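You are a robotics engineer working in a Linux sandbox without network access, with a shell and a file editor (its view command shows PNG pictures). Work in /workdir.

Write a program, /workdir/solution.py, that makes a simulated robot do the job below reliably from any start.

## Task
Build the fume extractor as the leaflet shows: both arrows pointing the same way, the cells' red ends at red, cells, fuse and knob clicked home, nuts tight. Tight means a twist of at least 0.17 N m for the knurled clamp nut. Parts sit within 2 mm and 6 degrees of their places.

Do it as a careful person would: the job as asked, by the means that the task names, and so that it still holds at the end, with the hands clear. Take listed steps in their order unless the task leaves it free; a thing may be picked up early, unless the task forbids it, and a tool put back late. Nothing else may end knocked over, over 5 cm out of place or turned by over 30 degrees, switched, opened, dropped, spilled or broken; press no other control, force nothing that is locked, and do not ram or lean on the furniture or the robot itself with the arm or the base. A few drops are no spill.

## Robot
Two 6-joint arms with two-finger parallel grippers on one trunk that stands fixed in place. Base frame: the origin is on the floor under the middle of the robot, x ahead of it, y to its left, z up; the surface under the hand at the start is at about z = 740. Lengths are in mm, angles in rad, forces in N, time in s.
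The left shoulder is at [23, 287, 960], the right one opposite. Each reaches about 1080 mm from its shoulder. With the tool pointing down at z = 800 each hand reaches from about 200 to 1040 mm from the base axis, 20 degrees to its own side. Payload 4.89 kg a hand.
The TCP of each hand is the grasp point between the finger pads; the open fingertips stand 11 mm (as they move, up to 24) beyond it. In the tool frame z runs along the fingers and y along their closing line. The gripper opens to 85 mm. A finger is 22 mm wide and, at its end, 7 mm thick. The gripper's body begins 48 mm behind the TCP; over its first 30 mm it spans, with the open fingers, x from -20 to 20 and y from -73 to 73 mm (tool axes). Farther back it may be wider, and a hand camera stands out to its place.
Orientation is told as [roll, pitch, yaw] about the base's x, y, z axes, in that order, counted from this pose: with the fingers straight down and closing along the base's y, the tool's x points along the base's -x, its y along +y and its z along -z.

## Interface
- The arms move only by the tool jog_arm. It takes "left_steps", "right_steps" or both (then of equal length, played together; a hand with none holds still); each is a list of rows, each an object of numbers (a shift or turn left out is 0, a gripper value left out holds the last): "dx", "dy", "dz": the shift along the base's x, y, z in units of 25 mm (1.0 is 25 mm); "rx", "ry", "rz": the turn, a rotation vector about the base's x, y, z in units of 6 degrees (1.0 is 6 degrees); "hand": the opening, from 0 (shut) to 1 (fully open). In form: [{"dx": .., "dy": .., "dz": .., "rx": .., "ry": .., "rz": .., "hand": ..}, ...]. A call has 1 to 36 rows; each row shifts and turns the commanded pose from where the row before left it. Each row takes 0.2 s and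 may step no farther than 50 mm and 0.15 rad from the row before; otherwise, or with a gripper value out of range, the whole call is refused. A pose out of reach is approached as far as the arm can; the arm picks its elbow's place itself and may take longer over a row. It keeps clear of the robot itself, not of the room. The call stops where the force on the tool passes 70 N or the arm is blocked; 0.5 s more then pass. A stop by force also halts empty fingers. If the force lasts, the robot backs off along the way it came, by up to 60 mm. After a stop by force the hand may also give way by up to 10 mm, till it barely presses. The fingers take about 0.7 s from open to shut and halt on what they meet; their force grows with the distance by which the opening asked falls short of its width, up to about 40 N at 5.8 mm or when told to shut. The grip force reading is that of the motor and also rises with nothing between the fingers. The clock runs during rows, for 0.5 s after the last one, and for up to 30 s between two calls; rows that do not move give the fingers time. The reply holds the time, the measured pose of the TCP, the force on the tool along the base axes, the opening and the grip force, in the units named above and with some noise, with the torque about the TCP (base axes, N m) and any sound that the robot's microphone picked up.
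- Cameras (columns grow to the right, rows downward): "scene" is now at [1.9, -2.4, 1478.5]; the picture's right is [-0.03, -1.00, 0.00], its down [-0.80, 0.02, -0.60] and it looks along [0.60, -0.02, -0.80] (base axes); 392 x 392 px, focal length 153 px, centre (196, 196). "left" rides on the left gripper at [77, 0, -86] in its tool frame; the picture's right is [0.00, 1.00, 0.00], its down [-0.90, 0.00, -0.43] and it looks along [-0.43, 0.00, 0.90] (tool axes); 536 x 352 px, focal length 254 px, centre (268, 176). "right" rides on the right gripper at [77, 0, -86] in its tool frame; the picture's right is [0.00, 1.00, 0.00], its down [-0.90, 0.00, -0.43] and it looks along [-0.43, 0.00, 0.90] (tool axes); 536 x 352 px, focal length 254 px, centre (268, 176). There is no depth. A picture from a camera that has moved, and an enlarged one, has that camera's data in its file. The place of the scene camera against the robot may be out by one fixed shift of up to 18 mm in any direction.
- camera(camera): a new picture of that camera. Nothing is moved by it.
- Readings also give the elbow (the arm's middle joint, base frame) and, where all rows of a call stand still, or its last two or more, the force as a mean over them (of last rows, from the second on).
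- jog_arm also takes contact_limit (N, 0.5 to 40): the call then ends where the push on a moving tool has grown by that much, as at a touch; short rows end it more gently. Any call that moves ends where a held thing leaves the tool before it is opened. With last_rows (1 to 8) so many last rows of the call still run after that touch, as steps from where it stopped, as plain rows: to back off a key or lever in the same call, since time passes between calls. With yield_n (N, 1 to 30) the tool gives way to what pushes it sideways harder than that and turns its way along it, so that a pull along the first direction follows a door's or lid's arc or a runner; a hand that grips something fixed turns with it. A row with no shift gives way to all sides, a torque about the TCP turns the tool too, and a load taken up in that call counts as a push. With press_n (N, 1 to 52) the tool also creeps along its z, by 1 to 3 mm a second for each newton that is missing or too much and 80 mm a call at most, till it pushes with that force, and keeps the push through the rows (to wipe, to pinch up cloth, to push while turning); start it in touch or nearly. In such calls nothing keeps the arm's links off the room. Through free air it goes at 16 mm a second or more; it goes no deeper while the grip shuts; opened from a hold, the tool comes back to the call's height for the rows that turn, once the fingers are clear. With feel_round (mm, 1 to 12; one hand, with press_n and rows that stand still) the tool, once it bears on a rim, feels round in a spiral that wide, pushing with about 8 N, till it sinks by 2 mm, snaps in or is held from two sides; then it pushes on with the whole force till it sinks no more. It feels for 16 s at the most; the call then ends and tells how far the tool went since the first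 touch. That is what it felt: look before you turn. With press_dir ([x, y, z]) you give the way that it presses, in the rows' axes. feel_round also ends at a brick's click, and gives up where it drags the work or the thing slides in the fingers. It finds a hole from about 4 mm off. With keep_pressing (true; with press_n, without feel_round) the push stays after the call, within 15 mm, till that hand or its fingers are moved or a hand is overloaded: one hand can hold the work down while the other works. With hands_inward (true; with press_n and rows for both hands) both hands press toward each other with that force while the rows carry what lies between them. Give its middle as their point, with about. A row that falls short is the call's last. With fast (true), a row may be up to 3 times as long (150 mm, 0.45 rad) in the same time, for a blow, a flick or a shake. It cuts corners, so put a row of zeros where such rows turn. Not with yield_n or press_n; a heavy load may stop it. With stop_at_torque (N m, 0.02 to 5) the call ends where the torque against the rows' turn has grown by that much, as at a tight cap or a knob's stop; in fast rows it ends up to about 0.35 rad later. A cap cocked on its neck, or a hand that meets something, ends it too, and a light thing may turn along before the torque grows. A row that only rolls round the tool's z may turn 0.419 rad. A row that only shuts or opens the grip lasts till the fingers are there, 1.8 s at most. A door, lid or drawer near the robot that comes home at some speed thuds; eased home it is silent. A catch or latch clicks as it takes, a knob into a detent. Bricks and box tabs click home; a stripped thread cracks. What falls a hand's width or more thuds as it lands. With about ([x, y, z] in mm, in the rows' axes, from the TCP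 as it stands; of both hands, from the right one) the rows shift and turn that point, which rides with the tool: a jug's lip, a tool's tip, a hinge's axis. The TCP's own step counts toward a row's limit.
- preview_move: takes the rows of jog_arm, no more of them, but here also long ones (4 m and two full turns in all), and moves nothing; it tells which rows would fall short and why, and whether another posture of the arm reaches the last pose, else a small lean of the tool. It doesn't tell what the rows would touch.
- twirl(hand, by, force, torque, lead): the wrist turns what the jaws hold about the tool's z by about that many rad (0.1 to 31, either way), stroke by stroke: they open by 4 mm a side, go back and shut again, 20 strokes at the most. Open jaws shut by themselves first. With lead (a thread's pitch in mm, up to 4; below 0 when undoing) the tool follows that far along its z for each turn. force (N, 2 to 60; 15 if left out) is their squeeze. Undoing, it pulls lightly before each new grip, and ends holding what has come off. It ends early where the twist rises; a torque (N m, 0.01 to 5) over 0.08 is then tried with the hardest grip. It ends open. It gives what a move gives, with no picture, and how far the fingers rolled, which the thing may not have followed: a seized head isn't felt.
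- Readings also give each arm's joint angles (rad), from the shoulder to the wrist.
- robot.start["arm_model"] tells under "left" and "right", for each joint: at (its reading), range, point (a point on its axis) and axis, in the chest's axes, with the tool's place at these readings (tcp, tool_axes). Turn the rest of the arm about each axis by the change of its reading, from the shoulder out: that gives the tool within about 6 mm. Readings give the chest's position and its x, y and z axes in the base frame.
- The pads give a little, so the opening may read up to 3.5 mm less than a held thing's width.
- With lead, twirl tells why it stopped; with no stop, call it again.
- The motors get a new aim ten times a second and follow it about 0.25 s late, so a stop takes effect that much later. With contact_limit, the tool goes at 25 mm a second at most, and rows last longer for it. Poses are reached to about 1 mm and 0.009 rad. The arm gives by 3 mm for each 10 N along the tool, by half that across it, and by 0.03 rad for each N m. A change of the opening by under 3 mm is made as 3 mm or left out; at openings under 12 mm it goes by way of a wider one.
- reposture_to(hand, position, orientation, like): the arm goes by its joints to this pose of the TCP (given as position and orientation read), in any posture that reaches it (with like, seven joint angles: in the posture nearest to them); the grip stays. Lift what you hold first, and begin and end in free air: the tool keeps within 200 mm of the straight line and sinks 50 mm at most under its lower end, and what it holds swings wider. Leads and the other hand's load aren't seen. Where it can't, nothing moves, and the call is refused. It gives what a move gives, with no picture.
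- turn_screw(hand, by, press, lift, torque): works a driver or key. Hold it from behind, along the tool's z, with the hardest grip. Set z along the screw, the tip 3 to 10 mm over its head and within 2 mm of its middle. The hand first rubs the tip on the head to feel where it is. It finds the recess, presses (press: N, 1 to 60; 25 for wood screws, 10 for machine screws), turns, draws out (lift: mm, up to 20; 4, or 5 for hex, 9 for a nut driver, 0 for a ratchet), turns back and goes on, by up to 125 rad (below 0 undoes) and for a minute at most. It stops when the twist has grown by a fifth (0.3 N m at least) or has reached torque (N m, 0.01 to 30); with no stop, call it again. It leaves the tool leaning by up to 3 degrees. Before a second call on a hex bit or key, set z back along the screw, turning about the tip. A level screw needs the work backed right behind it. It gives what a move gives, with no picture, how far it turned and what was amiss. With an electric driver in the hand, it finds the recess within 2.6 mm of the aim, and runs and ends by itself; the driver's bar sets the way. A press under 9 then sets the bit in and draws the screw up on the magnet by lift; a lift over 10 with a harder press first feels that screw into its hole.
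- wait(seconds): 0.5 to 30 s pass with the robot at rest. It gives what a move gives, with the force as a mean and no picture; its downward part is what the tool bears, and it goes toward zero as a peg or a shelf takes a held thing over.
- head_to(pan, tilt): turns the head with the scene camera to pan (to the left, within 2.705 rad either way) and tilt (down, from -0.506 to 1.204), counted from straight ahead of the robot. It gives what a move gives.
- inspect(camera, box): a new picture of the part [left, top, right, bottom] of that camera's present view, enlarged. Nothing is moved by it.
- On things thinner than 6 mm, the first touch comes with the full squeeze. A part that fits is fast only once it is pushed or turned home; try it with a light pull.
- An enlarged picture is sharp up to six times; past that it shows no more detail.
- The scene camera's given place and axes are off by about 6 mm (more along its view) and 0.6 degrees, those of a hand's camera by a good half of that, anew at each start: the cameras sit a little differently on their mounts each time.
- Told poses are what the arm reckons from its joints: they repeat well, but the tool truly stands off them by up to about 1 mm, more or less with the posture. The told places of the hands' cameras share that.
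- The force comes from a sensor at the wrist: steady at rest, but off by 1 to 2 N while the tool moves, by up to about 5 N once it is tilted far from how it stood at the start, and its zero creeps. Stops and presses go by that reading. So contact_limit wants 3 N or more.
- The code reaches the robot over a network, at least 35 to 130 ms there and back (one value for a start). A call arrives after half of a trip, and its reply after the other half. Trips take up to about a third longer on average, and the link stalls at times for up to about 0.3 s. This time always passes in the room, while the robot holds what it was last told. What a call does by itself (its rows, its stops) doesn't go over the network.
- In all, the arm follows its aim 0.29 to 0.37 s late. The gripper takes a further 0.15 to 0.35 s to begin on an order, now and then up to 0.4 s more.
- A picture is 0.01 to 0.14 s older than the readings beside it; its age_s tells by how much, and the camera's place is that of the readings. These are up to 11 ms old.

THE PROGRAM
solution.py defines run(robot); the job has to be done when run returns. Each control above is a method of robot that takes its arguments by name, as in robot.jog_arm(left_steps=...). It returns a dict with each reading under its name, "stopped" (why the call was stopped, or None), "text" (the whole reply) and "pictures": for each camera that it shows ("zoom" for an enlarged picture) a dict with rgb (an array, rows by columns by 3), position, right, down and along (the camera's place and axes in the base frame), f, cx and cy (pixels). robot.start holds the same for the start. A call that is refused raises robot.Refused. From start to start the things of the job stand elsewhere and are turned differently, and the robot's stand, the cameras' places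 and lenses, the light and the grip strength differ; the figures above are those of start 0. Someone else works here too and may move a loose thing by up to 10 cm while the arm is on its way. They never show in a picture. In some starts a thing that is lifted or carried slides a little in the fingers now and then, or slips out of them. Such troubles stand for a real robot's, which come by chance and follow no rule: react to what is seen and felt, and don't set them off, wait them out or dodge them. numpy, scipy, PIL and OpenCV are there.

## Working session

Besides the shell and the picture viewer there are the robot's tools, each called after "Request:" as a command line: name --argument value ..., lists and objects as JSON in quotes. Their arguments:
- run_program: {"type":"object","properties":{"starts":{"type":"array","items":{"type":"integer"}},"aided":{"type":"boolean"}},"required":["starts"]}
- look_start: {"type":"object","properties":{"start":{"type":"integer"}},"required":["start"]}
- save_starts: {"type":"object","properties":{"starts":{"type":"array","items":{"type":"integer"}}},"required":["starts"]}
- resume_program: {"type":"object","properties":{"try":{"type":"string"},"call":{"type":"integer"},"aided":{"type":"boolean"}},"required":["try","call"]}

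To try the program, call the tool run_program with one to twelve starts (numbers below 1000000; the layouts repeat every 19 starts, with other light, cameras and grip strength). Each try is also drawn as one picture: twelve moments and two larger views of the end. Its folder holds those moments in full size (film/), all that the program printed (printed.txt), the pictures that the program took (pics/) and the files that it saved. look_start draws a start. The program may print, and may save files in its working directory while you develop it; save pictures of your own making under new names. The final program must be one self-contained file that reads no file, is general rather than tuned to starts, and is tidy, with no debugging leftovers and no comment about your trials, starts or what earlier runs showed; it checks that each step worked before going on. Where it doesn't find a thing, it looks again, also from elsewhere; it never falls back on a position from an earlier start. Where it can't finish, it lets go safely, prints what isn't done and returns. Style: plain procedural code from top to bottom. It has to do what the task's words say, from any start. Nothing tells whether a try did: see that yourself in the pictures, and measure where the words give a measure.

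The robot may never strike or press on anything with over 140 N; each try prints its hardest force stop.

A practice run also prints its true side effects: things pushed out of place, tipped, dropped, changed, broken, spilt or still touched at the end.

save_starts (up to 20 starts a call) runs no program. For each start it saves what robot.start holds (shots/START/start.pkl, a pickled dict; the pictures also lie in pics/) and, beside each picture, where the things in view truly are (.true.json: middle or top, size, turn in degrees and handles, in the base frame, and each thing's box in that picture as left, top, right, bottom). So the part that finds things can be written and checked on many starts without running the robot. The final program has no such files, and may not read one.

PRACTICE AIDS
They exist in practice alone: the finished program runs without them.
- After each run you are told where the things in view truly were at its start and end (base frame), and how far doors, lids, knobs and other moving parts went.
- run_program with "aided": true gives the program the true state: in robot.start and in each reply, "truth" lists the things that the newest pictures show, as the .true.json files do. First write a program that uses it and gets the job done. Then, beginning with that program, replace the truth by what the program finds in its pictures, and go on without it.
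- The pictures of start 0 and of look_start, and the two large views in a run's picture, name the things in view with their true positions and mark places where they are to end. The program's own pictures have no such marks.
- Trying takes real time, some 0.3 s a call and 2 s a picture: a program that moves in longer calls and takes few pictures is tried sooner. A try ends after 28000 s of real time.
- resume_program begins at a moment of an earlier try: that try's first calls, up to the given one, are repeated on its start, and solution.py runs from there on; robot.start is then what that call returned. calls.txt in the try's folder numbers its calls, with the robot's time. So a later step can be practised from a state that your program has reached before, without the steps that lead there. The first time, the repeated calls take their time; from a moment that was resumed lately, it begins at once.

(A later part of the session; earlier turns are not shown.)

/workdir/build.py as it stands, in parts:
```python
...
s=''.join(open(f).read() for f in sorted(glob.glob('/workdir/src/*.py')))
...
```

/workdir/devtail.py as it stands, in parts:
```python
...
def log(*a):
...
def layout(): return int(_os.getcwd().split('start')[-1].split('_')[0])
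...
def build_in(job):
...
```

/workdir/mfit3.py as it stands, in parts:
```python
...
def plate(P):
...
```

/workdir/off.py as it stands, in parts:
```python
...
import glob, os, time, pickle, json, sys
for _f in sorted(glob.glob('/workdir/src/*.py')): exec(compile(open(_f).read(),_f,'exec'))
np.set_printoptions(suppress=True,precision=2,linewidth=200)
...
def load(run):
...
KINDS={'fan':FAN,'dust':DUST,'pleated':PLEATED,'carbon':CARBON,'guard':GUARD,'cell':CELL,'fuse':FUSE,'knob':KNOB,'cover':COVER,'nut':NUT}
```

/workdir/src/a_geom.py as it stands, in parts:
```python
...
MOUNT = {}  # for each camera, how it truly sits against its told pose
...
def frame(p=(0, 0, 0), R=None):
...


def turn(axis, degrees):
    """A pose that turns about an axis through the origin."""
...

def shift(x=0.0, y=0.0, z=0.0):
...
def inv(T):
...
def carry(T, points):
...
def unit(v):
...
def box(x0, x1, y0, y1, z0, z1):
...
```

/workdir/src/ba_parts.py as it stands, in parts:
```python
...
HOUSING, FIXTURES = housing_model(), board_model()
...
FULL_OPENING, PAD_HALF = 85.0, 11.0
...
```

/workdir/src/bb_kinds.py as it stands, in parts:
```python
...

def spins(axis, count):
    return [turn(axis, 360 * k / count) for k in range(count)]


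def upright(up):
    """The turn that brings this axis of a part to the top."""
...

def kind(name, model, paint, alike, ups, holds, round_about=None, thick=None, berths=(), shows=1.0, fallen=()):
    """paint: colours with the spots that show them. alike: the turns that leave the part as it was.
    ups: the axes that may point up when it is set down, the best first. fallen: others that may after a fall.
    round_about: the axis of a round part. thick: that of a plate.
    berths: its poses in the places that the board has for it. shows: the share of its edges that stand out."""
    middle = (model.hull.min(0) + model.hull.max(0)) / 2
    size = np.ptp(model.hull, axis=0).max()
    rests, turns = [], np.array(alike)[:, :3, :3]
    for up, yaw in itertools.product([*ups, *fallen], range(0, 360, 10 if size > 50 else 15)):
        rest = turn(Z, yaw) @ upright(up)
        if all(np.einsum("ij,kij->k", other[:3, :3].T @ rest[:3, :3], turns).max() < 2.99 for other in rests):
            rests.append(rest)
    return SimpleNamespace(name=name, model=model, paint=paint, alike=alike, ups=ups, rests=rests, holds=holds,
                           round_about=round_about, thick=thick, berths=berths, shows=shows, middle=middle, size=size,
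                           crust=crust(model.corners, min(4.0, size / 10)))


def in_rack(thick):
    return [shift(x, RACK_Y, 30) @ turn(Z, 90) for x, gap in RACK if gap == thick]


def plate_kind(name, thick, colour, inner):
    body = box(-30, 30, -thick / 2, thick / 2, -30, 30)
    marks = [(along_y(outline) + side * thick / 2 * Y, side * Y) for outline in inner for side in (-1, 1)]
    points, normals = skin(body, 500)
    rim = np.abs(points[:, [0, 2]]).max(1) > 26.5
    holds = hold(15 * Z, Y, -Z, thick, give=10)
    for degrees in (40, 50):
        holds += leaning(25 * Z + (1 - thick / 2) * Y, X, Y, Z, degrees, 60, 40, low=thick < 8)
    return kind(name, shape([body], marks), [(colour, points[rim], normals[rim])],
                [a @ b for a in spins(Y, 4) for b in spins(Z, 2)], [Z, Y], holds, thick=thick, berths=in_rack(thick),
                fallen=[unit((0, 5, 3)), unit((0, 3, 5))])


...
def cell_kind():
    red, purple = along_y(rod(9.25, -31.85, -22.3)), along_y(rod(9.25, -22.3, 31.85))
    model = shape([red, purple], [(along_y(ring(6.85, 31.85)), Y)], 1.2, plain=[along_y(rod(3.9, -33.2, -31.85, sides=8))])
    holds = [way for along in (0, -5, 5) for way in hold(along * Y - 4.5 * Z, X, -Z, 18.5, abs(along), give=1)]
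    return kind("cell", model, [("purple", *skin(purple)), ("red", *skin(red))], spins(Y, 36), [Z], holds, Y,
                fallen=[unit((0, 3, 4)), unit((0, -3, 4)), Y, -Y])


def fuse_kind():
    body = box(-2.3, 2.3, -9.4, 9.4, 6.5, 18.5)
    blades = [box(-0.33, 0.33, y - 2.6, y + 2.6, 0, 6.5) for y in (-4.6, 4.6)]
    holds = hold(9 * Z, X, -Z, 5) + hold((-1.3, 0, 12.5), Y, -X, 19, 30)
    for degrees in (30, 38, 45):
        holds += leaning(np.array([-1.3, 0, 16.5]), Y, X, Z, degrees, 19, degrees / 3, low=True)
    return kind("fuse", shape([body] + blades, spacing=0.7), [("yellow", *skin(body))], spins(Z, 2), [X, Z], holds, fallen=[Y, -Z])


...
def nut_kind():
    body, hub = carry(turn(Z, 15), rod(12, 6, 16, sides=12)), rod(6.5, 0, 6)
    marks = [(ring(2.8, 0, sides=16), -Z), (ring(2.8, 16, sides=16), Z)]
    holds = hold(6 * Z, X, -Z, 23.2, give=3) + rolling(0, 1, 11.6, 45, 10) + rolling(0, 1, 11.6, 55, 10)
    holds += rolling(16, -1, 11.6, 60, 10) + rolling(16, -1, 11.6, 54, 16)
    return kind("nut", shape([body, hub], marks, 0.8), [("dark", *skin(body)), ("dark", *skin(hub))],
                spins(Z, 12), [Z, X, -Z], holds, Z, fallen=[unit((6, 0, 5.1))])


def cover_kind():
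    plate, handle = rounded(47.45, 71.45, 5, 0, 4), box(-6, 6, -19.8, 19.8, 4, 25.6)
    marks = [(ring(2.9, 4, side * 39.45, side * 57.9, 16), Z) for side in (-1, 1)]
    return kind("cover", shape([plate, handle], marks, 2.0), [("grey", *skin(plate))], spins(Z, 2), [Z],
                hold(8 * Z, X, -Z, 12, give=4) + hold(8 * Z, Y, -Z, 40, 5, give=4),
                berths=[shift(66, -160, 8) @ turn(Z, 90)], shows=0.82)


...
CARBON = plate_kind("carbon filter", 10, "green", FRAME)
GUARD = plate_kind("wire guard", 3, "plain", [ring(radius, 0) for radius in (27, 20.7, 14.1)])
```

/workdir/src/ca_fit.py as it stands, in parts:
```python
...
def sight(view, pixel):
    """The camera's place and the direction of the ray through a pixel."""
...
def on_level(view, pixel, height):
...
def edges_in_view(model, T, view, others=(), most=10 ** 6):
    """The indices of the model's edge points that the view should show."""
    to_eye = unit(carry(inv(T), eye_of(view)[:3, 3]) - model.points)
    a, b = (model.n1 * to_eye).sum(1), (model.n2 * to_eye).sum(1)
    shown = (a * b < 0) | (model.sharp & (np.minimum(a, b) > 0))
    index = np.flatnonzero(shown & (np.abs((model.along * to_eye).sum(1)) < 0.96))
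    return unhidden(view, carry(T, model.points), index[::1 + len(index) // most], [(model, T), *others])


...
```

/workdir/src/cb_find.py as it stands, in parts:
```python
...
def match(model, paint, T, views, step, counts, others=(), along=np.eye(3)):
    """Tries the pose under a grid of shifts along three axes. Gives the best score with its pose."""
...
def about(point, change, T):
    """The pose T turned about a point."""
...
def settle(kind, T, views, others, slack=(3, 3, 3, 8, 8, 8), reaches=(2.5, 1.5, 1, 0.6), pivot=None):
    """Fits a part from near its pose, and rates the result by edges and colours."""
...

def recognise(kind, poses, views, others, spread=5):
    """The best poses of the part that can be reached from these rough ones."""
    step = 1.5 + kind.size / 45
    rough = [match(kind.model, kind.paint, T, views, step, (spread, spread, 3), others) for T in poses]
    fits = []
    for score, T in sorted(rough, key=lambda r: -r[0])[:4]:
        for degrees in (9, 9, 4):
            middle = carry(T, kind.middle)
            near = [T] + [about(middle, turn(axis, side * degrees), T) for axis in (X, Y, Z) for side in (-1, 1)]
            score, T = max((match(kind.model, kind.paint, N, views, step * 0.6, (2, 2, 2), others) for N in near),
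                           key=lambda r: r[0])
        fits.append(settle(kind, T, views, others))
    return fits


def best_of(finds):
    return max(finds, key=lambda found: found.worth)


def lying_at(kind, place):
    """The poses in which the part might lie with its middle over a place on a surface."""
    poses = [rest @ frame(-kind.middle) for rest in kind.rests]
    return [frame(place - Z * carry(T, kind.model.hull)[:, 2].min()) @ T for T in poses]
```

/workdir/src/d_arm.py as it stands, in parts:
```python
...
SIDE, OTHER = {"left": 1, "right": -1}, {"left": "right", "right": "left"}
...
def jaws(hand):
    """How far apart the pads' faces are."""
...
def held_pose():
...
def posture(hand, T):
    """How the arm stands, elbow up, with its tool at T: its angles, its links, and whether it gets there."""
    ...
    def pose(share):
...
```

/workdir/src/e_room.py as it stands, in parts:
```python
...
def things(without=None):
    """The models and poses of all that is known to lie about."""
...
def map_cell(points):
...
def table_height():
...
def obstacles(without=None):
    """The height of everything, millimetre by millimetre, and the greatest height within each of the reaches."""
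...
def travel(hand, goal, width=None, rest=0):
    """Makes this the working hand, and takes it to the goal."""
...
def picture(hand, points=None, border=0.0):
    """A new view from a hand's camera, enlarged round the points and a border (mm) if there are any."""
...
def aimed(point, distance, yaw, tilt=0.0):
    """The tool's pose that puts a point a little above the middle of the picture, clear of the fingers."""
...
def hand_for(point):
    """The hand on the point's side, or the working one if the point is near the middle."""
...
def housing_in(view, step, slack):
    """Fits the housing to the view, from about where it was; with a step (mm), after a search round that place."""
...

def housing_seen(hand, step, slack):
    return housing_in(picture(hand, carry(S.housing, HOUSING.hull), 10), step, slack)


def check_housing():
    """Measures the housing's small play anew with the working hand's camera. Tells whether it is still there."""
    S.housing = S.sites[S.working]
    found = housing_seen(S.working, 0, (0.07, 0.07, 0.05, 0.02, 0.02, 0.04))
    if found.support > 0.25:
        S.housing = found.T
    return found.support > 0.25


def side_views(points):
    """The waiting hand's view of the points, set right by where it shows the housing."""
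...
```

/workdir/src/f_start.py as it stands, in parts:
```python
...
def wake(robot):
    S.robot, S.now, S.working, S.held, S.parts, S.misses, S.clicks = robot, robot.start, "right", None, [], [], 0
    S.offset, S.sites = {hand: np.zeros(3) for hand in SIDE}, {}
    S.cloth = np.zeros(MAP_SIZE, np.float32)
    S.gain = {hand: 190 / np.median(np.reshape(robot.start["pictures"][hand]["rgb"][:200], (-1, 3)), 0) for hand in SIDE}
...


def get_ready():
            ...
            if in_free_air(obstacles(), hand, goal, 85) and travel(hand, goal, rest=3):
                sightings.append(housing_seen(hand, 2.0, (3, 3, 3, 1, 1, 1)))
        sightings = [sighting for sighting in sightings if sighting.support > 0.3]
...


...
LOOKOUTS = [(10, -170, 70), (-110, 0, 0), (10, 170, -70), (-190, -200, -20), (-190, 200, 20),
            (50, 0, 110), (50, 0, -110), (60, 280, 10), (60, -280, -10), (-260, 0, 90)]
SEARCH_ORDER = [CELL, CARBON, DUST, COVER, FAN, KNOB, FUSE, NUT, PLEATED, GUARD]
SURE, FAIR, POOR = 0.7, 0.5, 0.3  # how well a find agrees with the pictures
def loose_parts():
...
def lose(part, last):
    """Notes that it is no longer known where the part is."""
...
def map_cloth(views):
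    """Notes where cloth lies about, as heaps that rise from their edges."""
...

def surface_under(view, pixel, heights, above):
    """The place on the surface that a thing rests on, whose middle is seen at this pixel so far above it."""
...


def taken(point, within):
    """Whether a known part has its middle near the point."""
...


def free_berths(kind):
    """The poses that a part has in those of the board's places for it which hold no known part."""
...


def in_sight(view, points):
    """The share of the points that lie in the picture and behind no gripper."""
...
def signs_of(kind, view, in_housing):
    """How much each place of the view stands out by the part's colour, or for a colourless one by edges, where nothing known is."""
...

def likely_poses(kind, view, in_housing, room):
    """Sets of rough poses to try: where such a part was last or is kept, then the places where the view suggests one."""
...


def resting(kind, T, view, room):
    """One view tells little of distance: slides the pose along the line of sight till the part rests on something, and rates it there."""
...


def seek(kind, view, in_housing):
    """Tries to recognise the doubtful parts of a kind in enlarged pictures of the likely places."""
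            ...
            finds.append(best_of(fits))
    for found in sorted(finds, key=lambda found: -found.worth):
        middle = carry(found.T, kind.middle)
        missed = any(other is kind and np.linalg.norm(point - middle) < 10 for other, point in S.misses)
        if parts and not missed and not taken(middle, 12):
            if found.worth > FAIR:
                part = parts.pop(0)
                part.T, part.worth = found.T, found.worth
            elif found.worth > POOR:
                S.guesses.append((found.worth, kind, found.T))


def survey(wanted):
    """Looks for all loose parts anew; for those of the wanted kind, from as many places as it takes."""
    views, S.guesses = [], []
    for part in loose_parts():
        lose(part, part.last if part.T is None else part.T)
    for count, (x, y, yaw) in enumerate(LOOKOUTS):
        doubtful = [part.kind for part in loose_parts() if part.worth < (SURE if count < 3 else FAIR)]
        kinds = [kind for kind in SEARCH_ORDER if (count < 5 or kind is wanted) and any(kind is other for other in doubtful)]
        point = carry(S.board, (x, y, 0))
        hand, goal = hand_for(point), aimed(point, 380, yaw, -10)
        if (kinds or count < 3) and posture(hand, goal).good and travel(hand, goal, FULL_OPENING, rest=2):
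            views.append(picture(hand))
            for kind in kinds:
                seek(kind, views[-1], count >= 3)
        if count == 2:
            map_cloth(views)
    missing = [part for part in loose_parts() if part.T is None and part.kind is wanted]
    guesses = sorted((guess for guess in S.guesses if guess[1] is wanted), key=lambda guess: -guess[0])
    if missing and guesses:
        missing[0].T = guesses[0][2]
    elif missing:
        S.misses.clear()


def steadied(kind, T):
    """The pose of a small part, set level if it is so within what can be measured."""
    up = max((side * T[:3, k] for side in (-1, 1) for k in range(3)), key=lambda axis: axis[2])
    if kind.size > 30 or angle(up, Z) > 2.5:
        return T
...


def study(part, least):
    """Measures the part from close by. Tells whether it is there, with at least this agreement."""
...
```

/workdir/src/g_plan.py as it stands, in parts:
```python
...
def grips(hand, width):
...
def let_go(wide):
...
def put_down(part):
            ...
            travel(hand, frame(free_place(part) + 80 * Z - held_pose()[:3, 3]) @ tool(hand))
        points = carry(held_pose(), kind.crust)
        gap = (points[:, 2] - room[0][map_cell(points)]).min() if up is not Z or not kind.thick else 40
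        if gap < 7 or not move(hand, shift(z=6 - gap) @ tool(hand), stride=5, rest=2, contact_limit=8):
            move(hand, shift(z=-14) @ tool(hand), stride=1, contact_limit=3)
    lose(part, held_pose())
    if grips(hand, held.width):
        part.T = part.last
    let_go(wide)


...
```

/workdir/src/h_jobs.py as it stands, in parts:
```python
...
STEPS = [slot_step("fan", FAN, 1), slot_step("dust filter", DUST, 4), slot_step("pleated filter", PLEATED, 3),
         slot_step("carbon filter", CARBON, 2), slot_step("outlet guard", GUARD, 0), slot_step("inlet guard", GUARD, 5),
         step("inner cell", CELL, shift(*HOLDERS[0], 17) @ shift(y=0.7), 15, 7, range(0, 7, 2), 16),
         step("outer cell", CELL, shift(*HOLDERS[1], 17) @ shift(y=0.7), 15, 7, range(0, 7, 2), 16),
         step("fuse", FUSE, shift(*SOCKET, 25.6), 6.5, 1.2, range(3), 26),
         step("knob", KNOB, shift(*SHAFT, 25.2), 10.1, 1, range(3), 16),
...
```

```bash
cd /workdir; cat > ed.py <<'E'
def sub(f,a,b):
    f='/workdir/src/'+f; s=open(f).read(); assert s.count(a)==1,(f,a,s.count(a)); open(f,'w').write(s.replace(a,b))
def between(f,a,b,new):
    f='/workdir/src/'+f; s=open(f).read(); i=s.index(a); j=s.index(b,i) if b else len(s); open(f,'w').write(s[:i]+new+s[j:])
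E
python3 - <<'E'
import sys; sys.path.insert(0,'/workdir')
from ed import *
between('bb_kinds.py','def kind(name','def in_rack','''def distinct(turns, alike, degrees):
    """Poses from those of the turns that lie so far apart, not counting what leaves the part as it was."""
    kept = []
    while len(turns):
        kept.append(frame(R=turns[0]))
        same = np.array([(kept[-1] @ T)[:3, :3] for T in alike])
        turns = turns[np.einsum("nij,kij->nk", turns, same).max(1) < 1 + 2 * np.cos(np.radians(degrees))]
    return kept


def kind(name, model, paint, alike, ups, holds, round_about=None, thick=None, berths=(), shows=1.0, lean=180):
    """paint: colours with the spots that show them. alike: the turns that leave the part as it was.
    ups: the axes that may point up when it is set down, the best first. lean: how far it may tilt after a fall.
    round_about: the axis of a round part. thick: that of a plate.
    berths: its poses in the places that the board has for it. shows: the share of its edges that stand out."""
    middle = (model.hull.min(0) + model.hull.max(0)) / 2
    size = np.ptp(model.hull, axis=0).max()
    level = np.array([(turn(Z, yaw) @ upright(up))[:3, :3] for up in ups for yaw in range(0, 360, 10 if size > 50 else 15)])
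    tumbled = np.r_[level, ANY_TURNS[ANY_TURNS[:, 2, 2] > np.cos(np.radians(lean))]]
    return SimpleNamespace(name=name, model=model, paint=paint, alike=alike, ups=ups, holds=holds,
                           rests=distinct(level, alike, 6), tumbles=distinct(tumbled, alike, np.clip(1150 / size, 12, 22)),
                           round_about=round_about, thick=thick, berths=berths, shows=shows, middle=middle, size=size,
                           crust=crust(model.corners, min(4.0, size / 10)))


''')
sub('bb_kinds.py','''

def spins(''','''

ANY_TURNS = Rotation.random(20000, 0).as_matrix()


def spins(''')
sub('bb_kinds.py',''',
                fallen=[unit((0, 5, 3)), unit((0, 3, 5))])''',')')
sub('bb_kinds.py',''',
                fallen=[unit((0, 3, 4)), unit((0, -3, 4)), Y, -Y])''',')')
sub('bb_kinds.py',', fallen=[Y, -Z])',')')
sub('bb_kinds.py',', fallen=[unit((6, 0, 5.1))])',')')
sub('bb_kinds.py','shows=0.82)','shows=0.82, lean=35)')
sub('ca_fit.py','(model.sharp & (np.minimum(a, b) > 0))','(model.sharp & (np.minimum(a, b) > 0) & (np.maximum(a, b) > 0.2))')
between('cb_find.py','def recognise(','def best_of','''def recognise(kind, poses, views, others, spread=5, coarse=False):
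    """The best poses of the part that can be reached from these rough ones, which are the rougher if coarse."""
    step = 1.5 + kind.size / 45
    rough = [match(kind.model, kind.paint, T, views, 1.7 * step if coarse else step, (spread, spread, 3), others) for T in poses]
    fits = []
    for score, T in sorted(rough, key=lambda r: -r[0])[:10 if coarse else 4]:
        for degrees, stride in [(13, step), (9, step)] * coarse + [(9, 0.6 * step), (9, 0.6 * step), (4, 0.6 * step)]:
            middle = carry(T, kind.middle)
            near = [T] + [about(middle, turn(axis, side * degrees), T) for axis in (X, Y, Z) for side in (-1, 1)]
            score, T = max((match(kind.model, kind.paint, N, views, stride, (2, 2, 2), others) for N in near), key=lambda r: r[0])
        fits.append(settle(kind, T, views, others))
    return fits


''')
between('cb_find.py','\n\ndef lying_at',None,'')
between('f_start.py','def surface_under','def taken','''def lying_at(kind, rests, origin, ray, heights):
    """The poses in which the part might lie with its middle on a line that runs down from the origin:
    on what is under its middle, and on what it would meet first."""
    middles = origin + ray * np.arange(1200.0)[:, None]
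    middles, poses = middles[middles[:, 2] < table_height() + 150], []
    for rest in rests:
        points = carry(rest, kind.crust - kind.middle)
        under = np.argmax(middles[:, 2] + points[:, 2].min() < heights[map_cell(middles)] + 1)
        swept = middles[under::-4, None] + points
        back = 4 * np.flatnonzero((swept[..., 2] < heights[map_cell(swept)]).any(1)).max(initial=0)
        poses += [frame(middles[under] - up * ray) @ rest @ frame(-kind.middle) for up in (0, back)[:1 + (back > 15)]]
    return poses


def edge_on(kind, T, view):
    """Whether this is a plate seen from its edge, when any rib looks like it."""
    return bool(kind.thick) and abs(T[:3, 1] @ unit(T[:3, 3] - view.told[:3, 3])) < 0.3


''')
between('f_start.py','def likely_poses','def resting','''def likely_poses(kind, view, in_housing, fallen, room):
    """Sets of rough poses to try: where such a part was last or is kept, then the places where the view suggests one."""
    signs, width = signs_of(kind, view, in_housing)
    lasts, peaks = [part.last for part in loose_parts() if part.kind is kind and part.last is not None], []
    yield from ([T] for T in lasts + free_berths(kind))
    for v, u in np.argwhere((signs > 0.03) & (signs == cv2.dilate(signs, np.ones((int(0.6 * width),) * 2)))):
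        place = on_level(view, (u + 0.5, v + 0.5), table_height() + 15)
        x, y, _ = carry(inv(S.board), place)
        away = min((np.linalg.norm(place[:2] - T[:2, 3]) for T in lasts), default=0)
        if -410 < x < 220 and abs(y) < 450:
            peaks.append((signs[v, u] * np.exp(-(away / 300) ** 2), (u + 0.5, v + 0.5)))
    for _, pixel in sorted(peaks, reverse=True)[:0 if kind.thick and not lasts and not in_housing else 5]:
        poses = lying_at(kind, kind.tumbles if fallen else kind.rests, *sight(view, pixel), room[0])
        yield [T for T in poses if not edge_on(kind, T, view)]


''')
between('f_start.py','def seek(','    for found in sorted(finds','''def seek(kind, view, in_housing, fallen):
    """Tries to recognise the doubtful parts of a kind in enlarged pictures of the likely places; if fallen, in any pose."""
    parts = [part for part in loose_parts() if part.kind is kind and part.worth < SURE]
    finds = [SimpleNamespace(T=part.T, worth=part.worth) for part in parts if part.T is not None]
    for part in parts:
        part.T, part.worth = None, 0.0
    room = obstacles()
    for poses in likely_poses(kind, view, in_housing, fallen, room):
        middle, coarse = carry(poses[0], kind.middle), fallen and len(poses) > 1
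        spots = middle + kind.size / 4 * box(-1, 1, -1, 1, -0.7, 0.7)
        sure = [np.linalg.norm(carry(found.T, kind.middle) - middle) for found in finds if found.worth >= SURE]
        if len(sure) >= len(parts):
            break
        if min(sure, default=99) > 14 and in_sight(view, spots) == 1 and not taken(middle, 8):
            close = picture(view.camera, spots, (0.85 if coarse else 0.5) * kind.size + 8)
            fits = [resting(kind, found.T, close, room) for found in recognise(kind, poses, [close], things(), 6, coarse)]
            for found in fits:
                found.worth /= 1 + edge_on(kind, found.T, view)
            if len(poses) == 1:
                fits.append(resting(kind, poses[0], close, room))
            finds.append(best_of(fits))
''')
between('f_start.py','def survey(','def steadied','''def survey(wanted):
    """Looks for all loose parts anew; for those of the wanted kind, from as many places as it takes."""
    views, S.guesses = [], []
    fallen = any(part.kind is wanted and part.last is not None for part in loose_parts())
    for part in loose_parts():
        lose(part, part.last if part.T is None else part.T)
    for count, (x, y, yaw) in enumerate(LOOKOUTS):
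        doubtful = [part.kind for part in loose_parts() if part.worth < (SURE if count < 3 else FAIR)]
        kinds = [kind for kind in SEARCH_ORDER if (count < 5 or kind is wanted) and any(kind is other for other in doubtful)]
        point = carry(S.board, (x, y, 0))
        hand, goal = hand_for(point), aimed(point, 380, yaw, -10)
        if (kinds or count < 3) and posture(hand, goal).good and travel(hand, goal, FULL_OPENING, rest=2):
            views.append(picture(hand))
            for kind in kinds:
                seek(kind, views[-1], count >= 3, kind is wanted and (fallen or count >= 5))
        if count == 2:
            map_cloth(views)
    guesses = sorted((guess for guess in S.guesses if guess[1] is wanted), key=lambda guess: -guess[0])
    for _, _, T in guesses[:4]:
        missing = [part for part in loose_parts() if part.T is None and part.kind is wanted]
        if missing and not missed(wanted, T):
            missing[0].T = T
            study(missing[0], FAIR)
    if not guesses:
        S.misses.clear()


''')
between('f_start.py','    for found in sorted(finds','def survey(','''    for found in sorted(finds, key=lambda found: -found.worth):
        if parts and not missed(kind, found.T) and not taken(carry(found.T, kind.middle), 12):
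            if found.worth > FAIR:
                part = parts.pop(0)
                part.T, part.worth = found.T, found.worth
            elif found.worth > POOR:
                S.guesses.append((found.worth, kind, found.T))


''')
sub('f_start.py','''def free_berths''','''def missed(kind, T):
    """Whether a close look has found no such part there."""
    return any(other is kind and np.linalg.norm(point - carry(T, kind.middle)) < 10 for other, point in S.misses)


def free_berths''')
between('f_start.py','def study(',None,'''def sound(kind, fits, room):
    """The best of the fits, those counting half that sink into something or float."""
    floor = cv2.erode(room[0] - S.cloth, np.ones((15, 15)))
    for found in fits:
        points = carry(found.T, kind.crust)
        x, y = map_cell(points)
        found.worth /= 1 + ((points[:, 2] - floor[x, y]).min() < -4 or (points[:, 2] - room[3, x, y]).min() > 5)
    return best_of(fits)


def study(part, least):
    """Measures the part from close by. Tells whether it is there, with at least this agreement."""
    kind, others, first, room = part.kind, things(part), part.T, obstacles(part)
    for _ in range(2):
        middle, views = carry(part.T, kind.middle), look_at(part)
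        if not views:
            break
        found = sound(kind, [settle(kind, part.T, views, others)] + recognise(kind, [part.T], views, others, 3), room)
        for rests in (kind.rests, kind.tumbles):
            if rests is kind.rests or found.worth < 0.6:
                rough = lying_at(kind, rests, middle + 200 * Z, -Z, room[0]) + [shift(z=up) @ part.T for up in (-12, 12, 24)]
                other = sound(kind, recognise(kind, rough, views, others, 5, rests is kind.tumbles), room)
                found = other if other.worth > found.worth + 0.03 else found
        part.T, part.worth = steadied(kind, found.T), found.worth
        if found.worth < POOR or found.worth > 0.8 or np.linalg.norm(carry(part.T, kind.middle) - middle) < 5:
            break
    T, worth = part.T, part.worth
    lose(part, first if part.last is None else part.last)
    if not views or worth < least or taken(carry(T, kind.middle), 8):
        S.misses.append((kind, carry(first, kind.middle)))
        return False
    part.T, part.worth, part.last = T, worth, T
    return True
''')
sub('g_plan.py','''    lose(part, held_pose())
    if grips(hand, held.width):
        part.T = part.last
    let_go(wide)''','''    points = carry(held_pose(), kind.crust)
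    fall = 0 if grips(hand, held.width) else (points[:, 2] - room[0][map_cell(points)]).min()
    part.T = part.last = shift(z=-fall) @ held_pose()
    let_go(wide)''')
sub('e_room.py','''    """Measures the housing's small play anew with the working hand's camera. Tells whether it is still there."""
    S.housing = S.sites[S.working]
    found = housing_seen(S.working, 0, (0.07, 0.07, 0.05, 0.02, 0.02, 0.04))
    if found.support > 0.25:''','''    """Measures the housing's small play anew with the working hand's camera. Tells whether it is still there."""
    S.housing = S.sites[S.working]
    view = picture(S.working, carry(S.housing, HOUSING.hull), 10)
    found = housing_in(view, 0, (0.07, 0.07, 0.05, 0.02, 0.02, 0.04))
    if found.support < 0.55:
        moved = housing_in(view, 1.0, (2, 2, 0.05, 0.02, 0.02, 1))
        if moved.support > max(0.45, found.support + 0.1):
            found, S.sites = moved, {hand: moved.T @ inv(S.housing) @ site for hand, site in S.sites.items()}
    if found.support > 0.25:''')
sub('e_room.py','''def housing_seen(hand, step, slack):
    return housing_in(picture(hand, carry(S.housing, HOUSING.hull), 10), step, slack)


''','')
sub('f_start.py','''sightings.append(housing_seen(hand, 2.0, (3, 3, 3, 1, 1, 1)))''','''sightings.append(housing_in(picture(hand, carry(S.housing, HOUSING.hull), 10), 2.0, (3, 3, 3, 1, 1, 1)))''')
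sub('f_start.py','''S.parts, S.misses, S.clicks = robot, robot.start, "right", None, [], [], 0''','''S.parts, S.misses, S.clicks = robot, robot.start, "right", None, [], [], 0''')
E
cat > xr.py <<'E'
class _Proxy:
    def __init__(s, r, start): s.r, s.start = r, start
    def __getattr__(s, n): return getattr(s.r, n)
def restore(robot, run, n, hand):
    d = _pickle.load(open(f'/workdir/runs/{run}/state{n}.pkl', 'rb')); vars(S).update(d['S']); MOUNT.update(d['MOUNT'])
    S.robot = _Proxy(robot, d['start']); S.now = robot.start; S.working = hand; S.misses = []; S.guesses = []
    S.parts = [SimpleNamespace(**{**p, 'kind': KINDS[p['kind']]}) for p in d['parts']]
_look = look_at
def look_at(part):
    views = _look(part); _N.looks = getattr(_N, 'looks', 0) + 1
    _pickle.dump(dict(views=[SimpleNamespace(**{**vars(v), 'smooth': None, 'maps': {}, 'blinds': [(None, T, m) for _, T, m in v.blinds]}) for v in views], T=part.T, jaws={h: jaws(h) for h in SIDE},
        kind=[n for n, k in KINDS.items() if k is part.kind][0], others=[([n for n, k in KINDS.items() if k is p.kind][0], p.T) for p in S.parts if p is not part and p.T is not None],
        S={k: getattr(S, k) for k in ('housing', 'board', 'gain')}, MOUNT=MOUNT), open(f'look{_N.looks:03d}.pkl', 'wb'))
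    log('look', _N.looks)
    return views
E
cat > x7.py <<'E'
def run(robot):
    name, n, kind, at, job = {45: ('018_start45', 3, CARBON, (31.5, -4.4, 112), 3), 41: ('018_start41', 5, GUARD, (32, 63.4, 103), 5)}[layout()]
    restore(robot, name, n, 'left'); _N.most = 2
    part = next(p for p in loose_parts() if p.kind is kind); part.T = None
    T = S.housing @ shift(*at); points = carry(T, kind.crust); room = obstacles()
    part.T = part.last = shift(z=-(points[:, 2] - room[0][map_cell(points)]).min()) @ T
    try: print(build_in(STEPS[job]))
    finally: print('t', round(S.now['time']), 'cpu', round(_time.process_time()), 'notes', ' '.join(_N.notes))
E
python3 build.py xr.py x7.py; python3 - <<'E'
import time; t=time.time()
exec(open('/workdir/off.py').read()); print(time.time()-t,{n:(len(k.rests),len(k.tumbles),len(k.crust)) for n,k in KINDS.items()})
E
grep -E '^(20[89]|21[012]|50[3-9]|51[0-2]) ' runs/018_start45/calls.txt | head -5;  grep -E '^(50[3-9]|51[0-2]) ' runs/018_start41/calls.txt; grep -E 'c50[4-9]\]' runs/018_start41/log.txt | cut -c1-120
```

```text
1842 lines
4.475620985031128 {'fan': (54, 321, 659), 'dust': (27, 172, 372), 'pleated': (27, 172, 433), 'carbon': (27, 172, 402), 'guard': (27, 172, 352), 'cell': (36, 90, 911), 'fuse': (36, 420, 256), 'knob': (26, 61, 627), 'cover': (18, 223, 1275), 'nut': (28, 74, 487)}
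208 324.6 s jog_arm
209 326.1 s jog_arm
210 327.4 s jog_arm
211 331.1 s jog_arm
212 333.7 s jog_arm
503 850.1 s jog_arm
504 851.3 s jog_arm
505 854.8 s jog_arm
506 856.2 s jog_arm
507 858.7 s jog_arm
508 862.3 s jog_arm
509 864.0 s jog_arm
510 865.2 s jog_arm
511 869.3 s jog_arm
512 872.0 s jog_arm
[ 851.3 c504]    jog_arm 1  l p=[ 32.9  79.3 161. ] o=[ 1.2 40.3 91.3] F=[0.3, 0.6, 4.8] M=[0.39, 0.04, -0.18] w=0.0 g=1
[ 854.8 c505]    jog_arm 13  l p=[-62.8 158.6 161.4] o=[ 1.  40.1  0.8] F=[0.6, 1.2, 1.9] M=[-0.12, -0.06, 0.09] w=0.0 g
[ 856.2 c506]    jog_arm 3  l p=[-63.  159.4 101.5] o=[ 1.1 40.3  0.7] F=[0.7, 1.0, 2.3] M=[-0.09, -0.12, 0.08] w=0.0 g=
[ 858.7 c507]    jog_arm 9 {'contact_limit': 8} l p=[-63.1 159.3  68.1] o=[ 1.1 40.2  0.7] F=[1.1, 1.4, 2.6] M=[-0.15, -
[ 862.3 c508]    jog_arm 14 {'contact_limit': 3} l p=[-63.3 159.4  53.5] o=[ 1.1 40.2  0.7] F=[0.7, 1.6, 2.2] M=[-0.15, 
[ 864.0 c509]    jog_arm 1  l p=[-63.3 159.4  53.5] o=[ 1.1 40.2  0.7] F=[0.8, 1.3, 2.5] M=[-0.12, -0.14, 0.09] w=72.5 g
```

```bash
cd /workdir && ls && wc -l src/*.py && cat build.py && cat x7.py && cat xr.py
```

```text
__pycache__
ba0.py
bench.py
build.py
cal0L.npy
cal9.pkl
dev.py
devtail.py
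dv.py
dv2.py
ed.py
fmap.py
h0.pkl
hfit.py
lg.sh
lib0.py
lib1.py
lib2.py
maprm.py
mfit.py
mfit2.py
mfit3.py
mfit4.py
mon.txt
mont.py
off.py
pfit.py
pics
plans.py
runs
scatter.py
shots
solution.py
src
src_old1
src_old2
src_old3
src_old4
st.py
start0
t1.py
t10.py
t11.py
t2.py
t3.py
t4.py
t5.py
t6.py
t7.py
t8.py
t9.py
x0.py
x1.py
x2.py
x3.py
x4.py
x5.py
x6.py
x7.py
xlib.py
xr.py
  163 src/a_geom.py
   93 src/ba_parts.py
  148 src/bb_kinds.py
  113 src/ca_fit.py
  116 src/cb_find.py
  112 src/d_arm.py
  236 src/e_room.py
  288 src/f_start.py
  263 src/g_plan.py
  195 src/h_jobs.py
 1727 total
"""build.py [experiment.py] : joins src into solution.py, with the development tail and an experiment if one is named"""
import sys, glob
s=''.join(open(f).read() for f in sorted(glob.glob('/workdir/src/*.py')))
if len(sys.argv)>1:
    s+=open('/workdir/devtail.py').read()
    for f in sys.argv[1:]: s+='\n'+open(f).read()
open('/workdir/solution.py','w').write(s); compile(s,'solution.py','exec'); print(s.count('\n'),'lines')
def run(robot):
    name, n, kind, at, job = {45: ('018_start45', 3, CARBON, (31.5, -4.4, 112), 3), 41: ('018_start41', 5, GUARD, (32, 63.4, 103), 5)}[layout()]
    restore(robot, name, n, 'left'); _N.most = 2
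    part = next(p for p in loose_parts() if p.kind is kind); part.T = None
    T = S.housing @ shift(*at); points = carry(T, kind.crust); room = obstacles()
    part.T = part.last = shift(z=-(points[:, 2] - room[0][map_cell(points)]).min()) @ T
    try: print(build_in(STEPS[job]))
    finally: print('t', round(S.now['time']), 'cpu', round(_time.process_time()), 'notes', ' '.join(_N.notes))
class _Proxy:
    def __init__(s, r, start): s.r, s.start = r, start
    def __getattr__(s, n): return getattr(s.r, n)
def restore(robot, run, n, hand):
    d = _pickle.load(open(f'/workdir/runs/{run}/state{n}.pkl', 'rb')); vars(S).update(d['S']); MOUNT.update(d['MOUNT'])
    S.robot = _Proxy(robot, d['start']); S.now = robot.start; S.working = hand; S.misses = []; S.guesses = []
    S.parts = [SimpleNamespace(**{**p, 'kind': KINDS[p['kind']]}) for p in d['parts']]
_look = look_at
def look_at(part):
    views = _look(part); _N.looks = getattr(_N, 'looks', 0) + 1
    _pickle.dump(dict(views=[SimpleNamespace(**{**vars(v), 'smooth': None, 'maps': {}, 'blinds': [(None, T, m) for _, T, m in v.blinds]}) for v in views], T=part.T, jaws={h: jaws(h) for h in SIDE},
        kind=[n for n, k in KINDS.items() if k is part.kind][0], others=[([n for n, k in KINDS.items() if k is p.kind][0], p.T) for p in S.parts if p is not part and p.T is not None],
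        S={k: getattr(S, k) for k in ('housing', 'board', 'gain')}, MOUNT=MOUNT), open(f'look{_N.looks:03d}.pkl', 'wb'))
    log('look', _N.looks)
    return views
```

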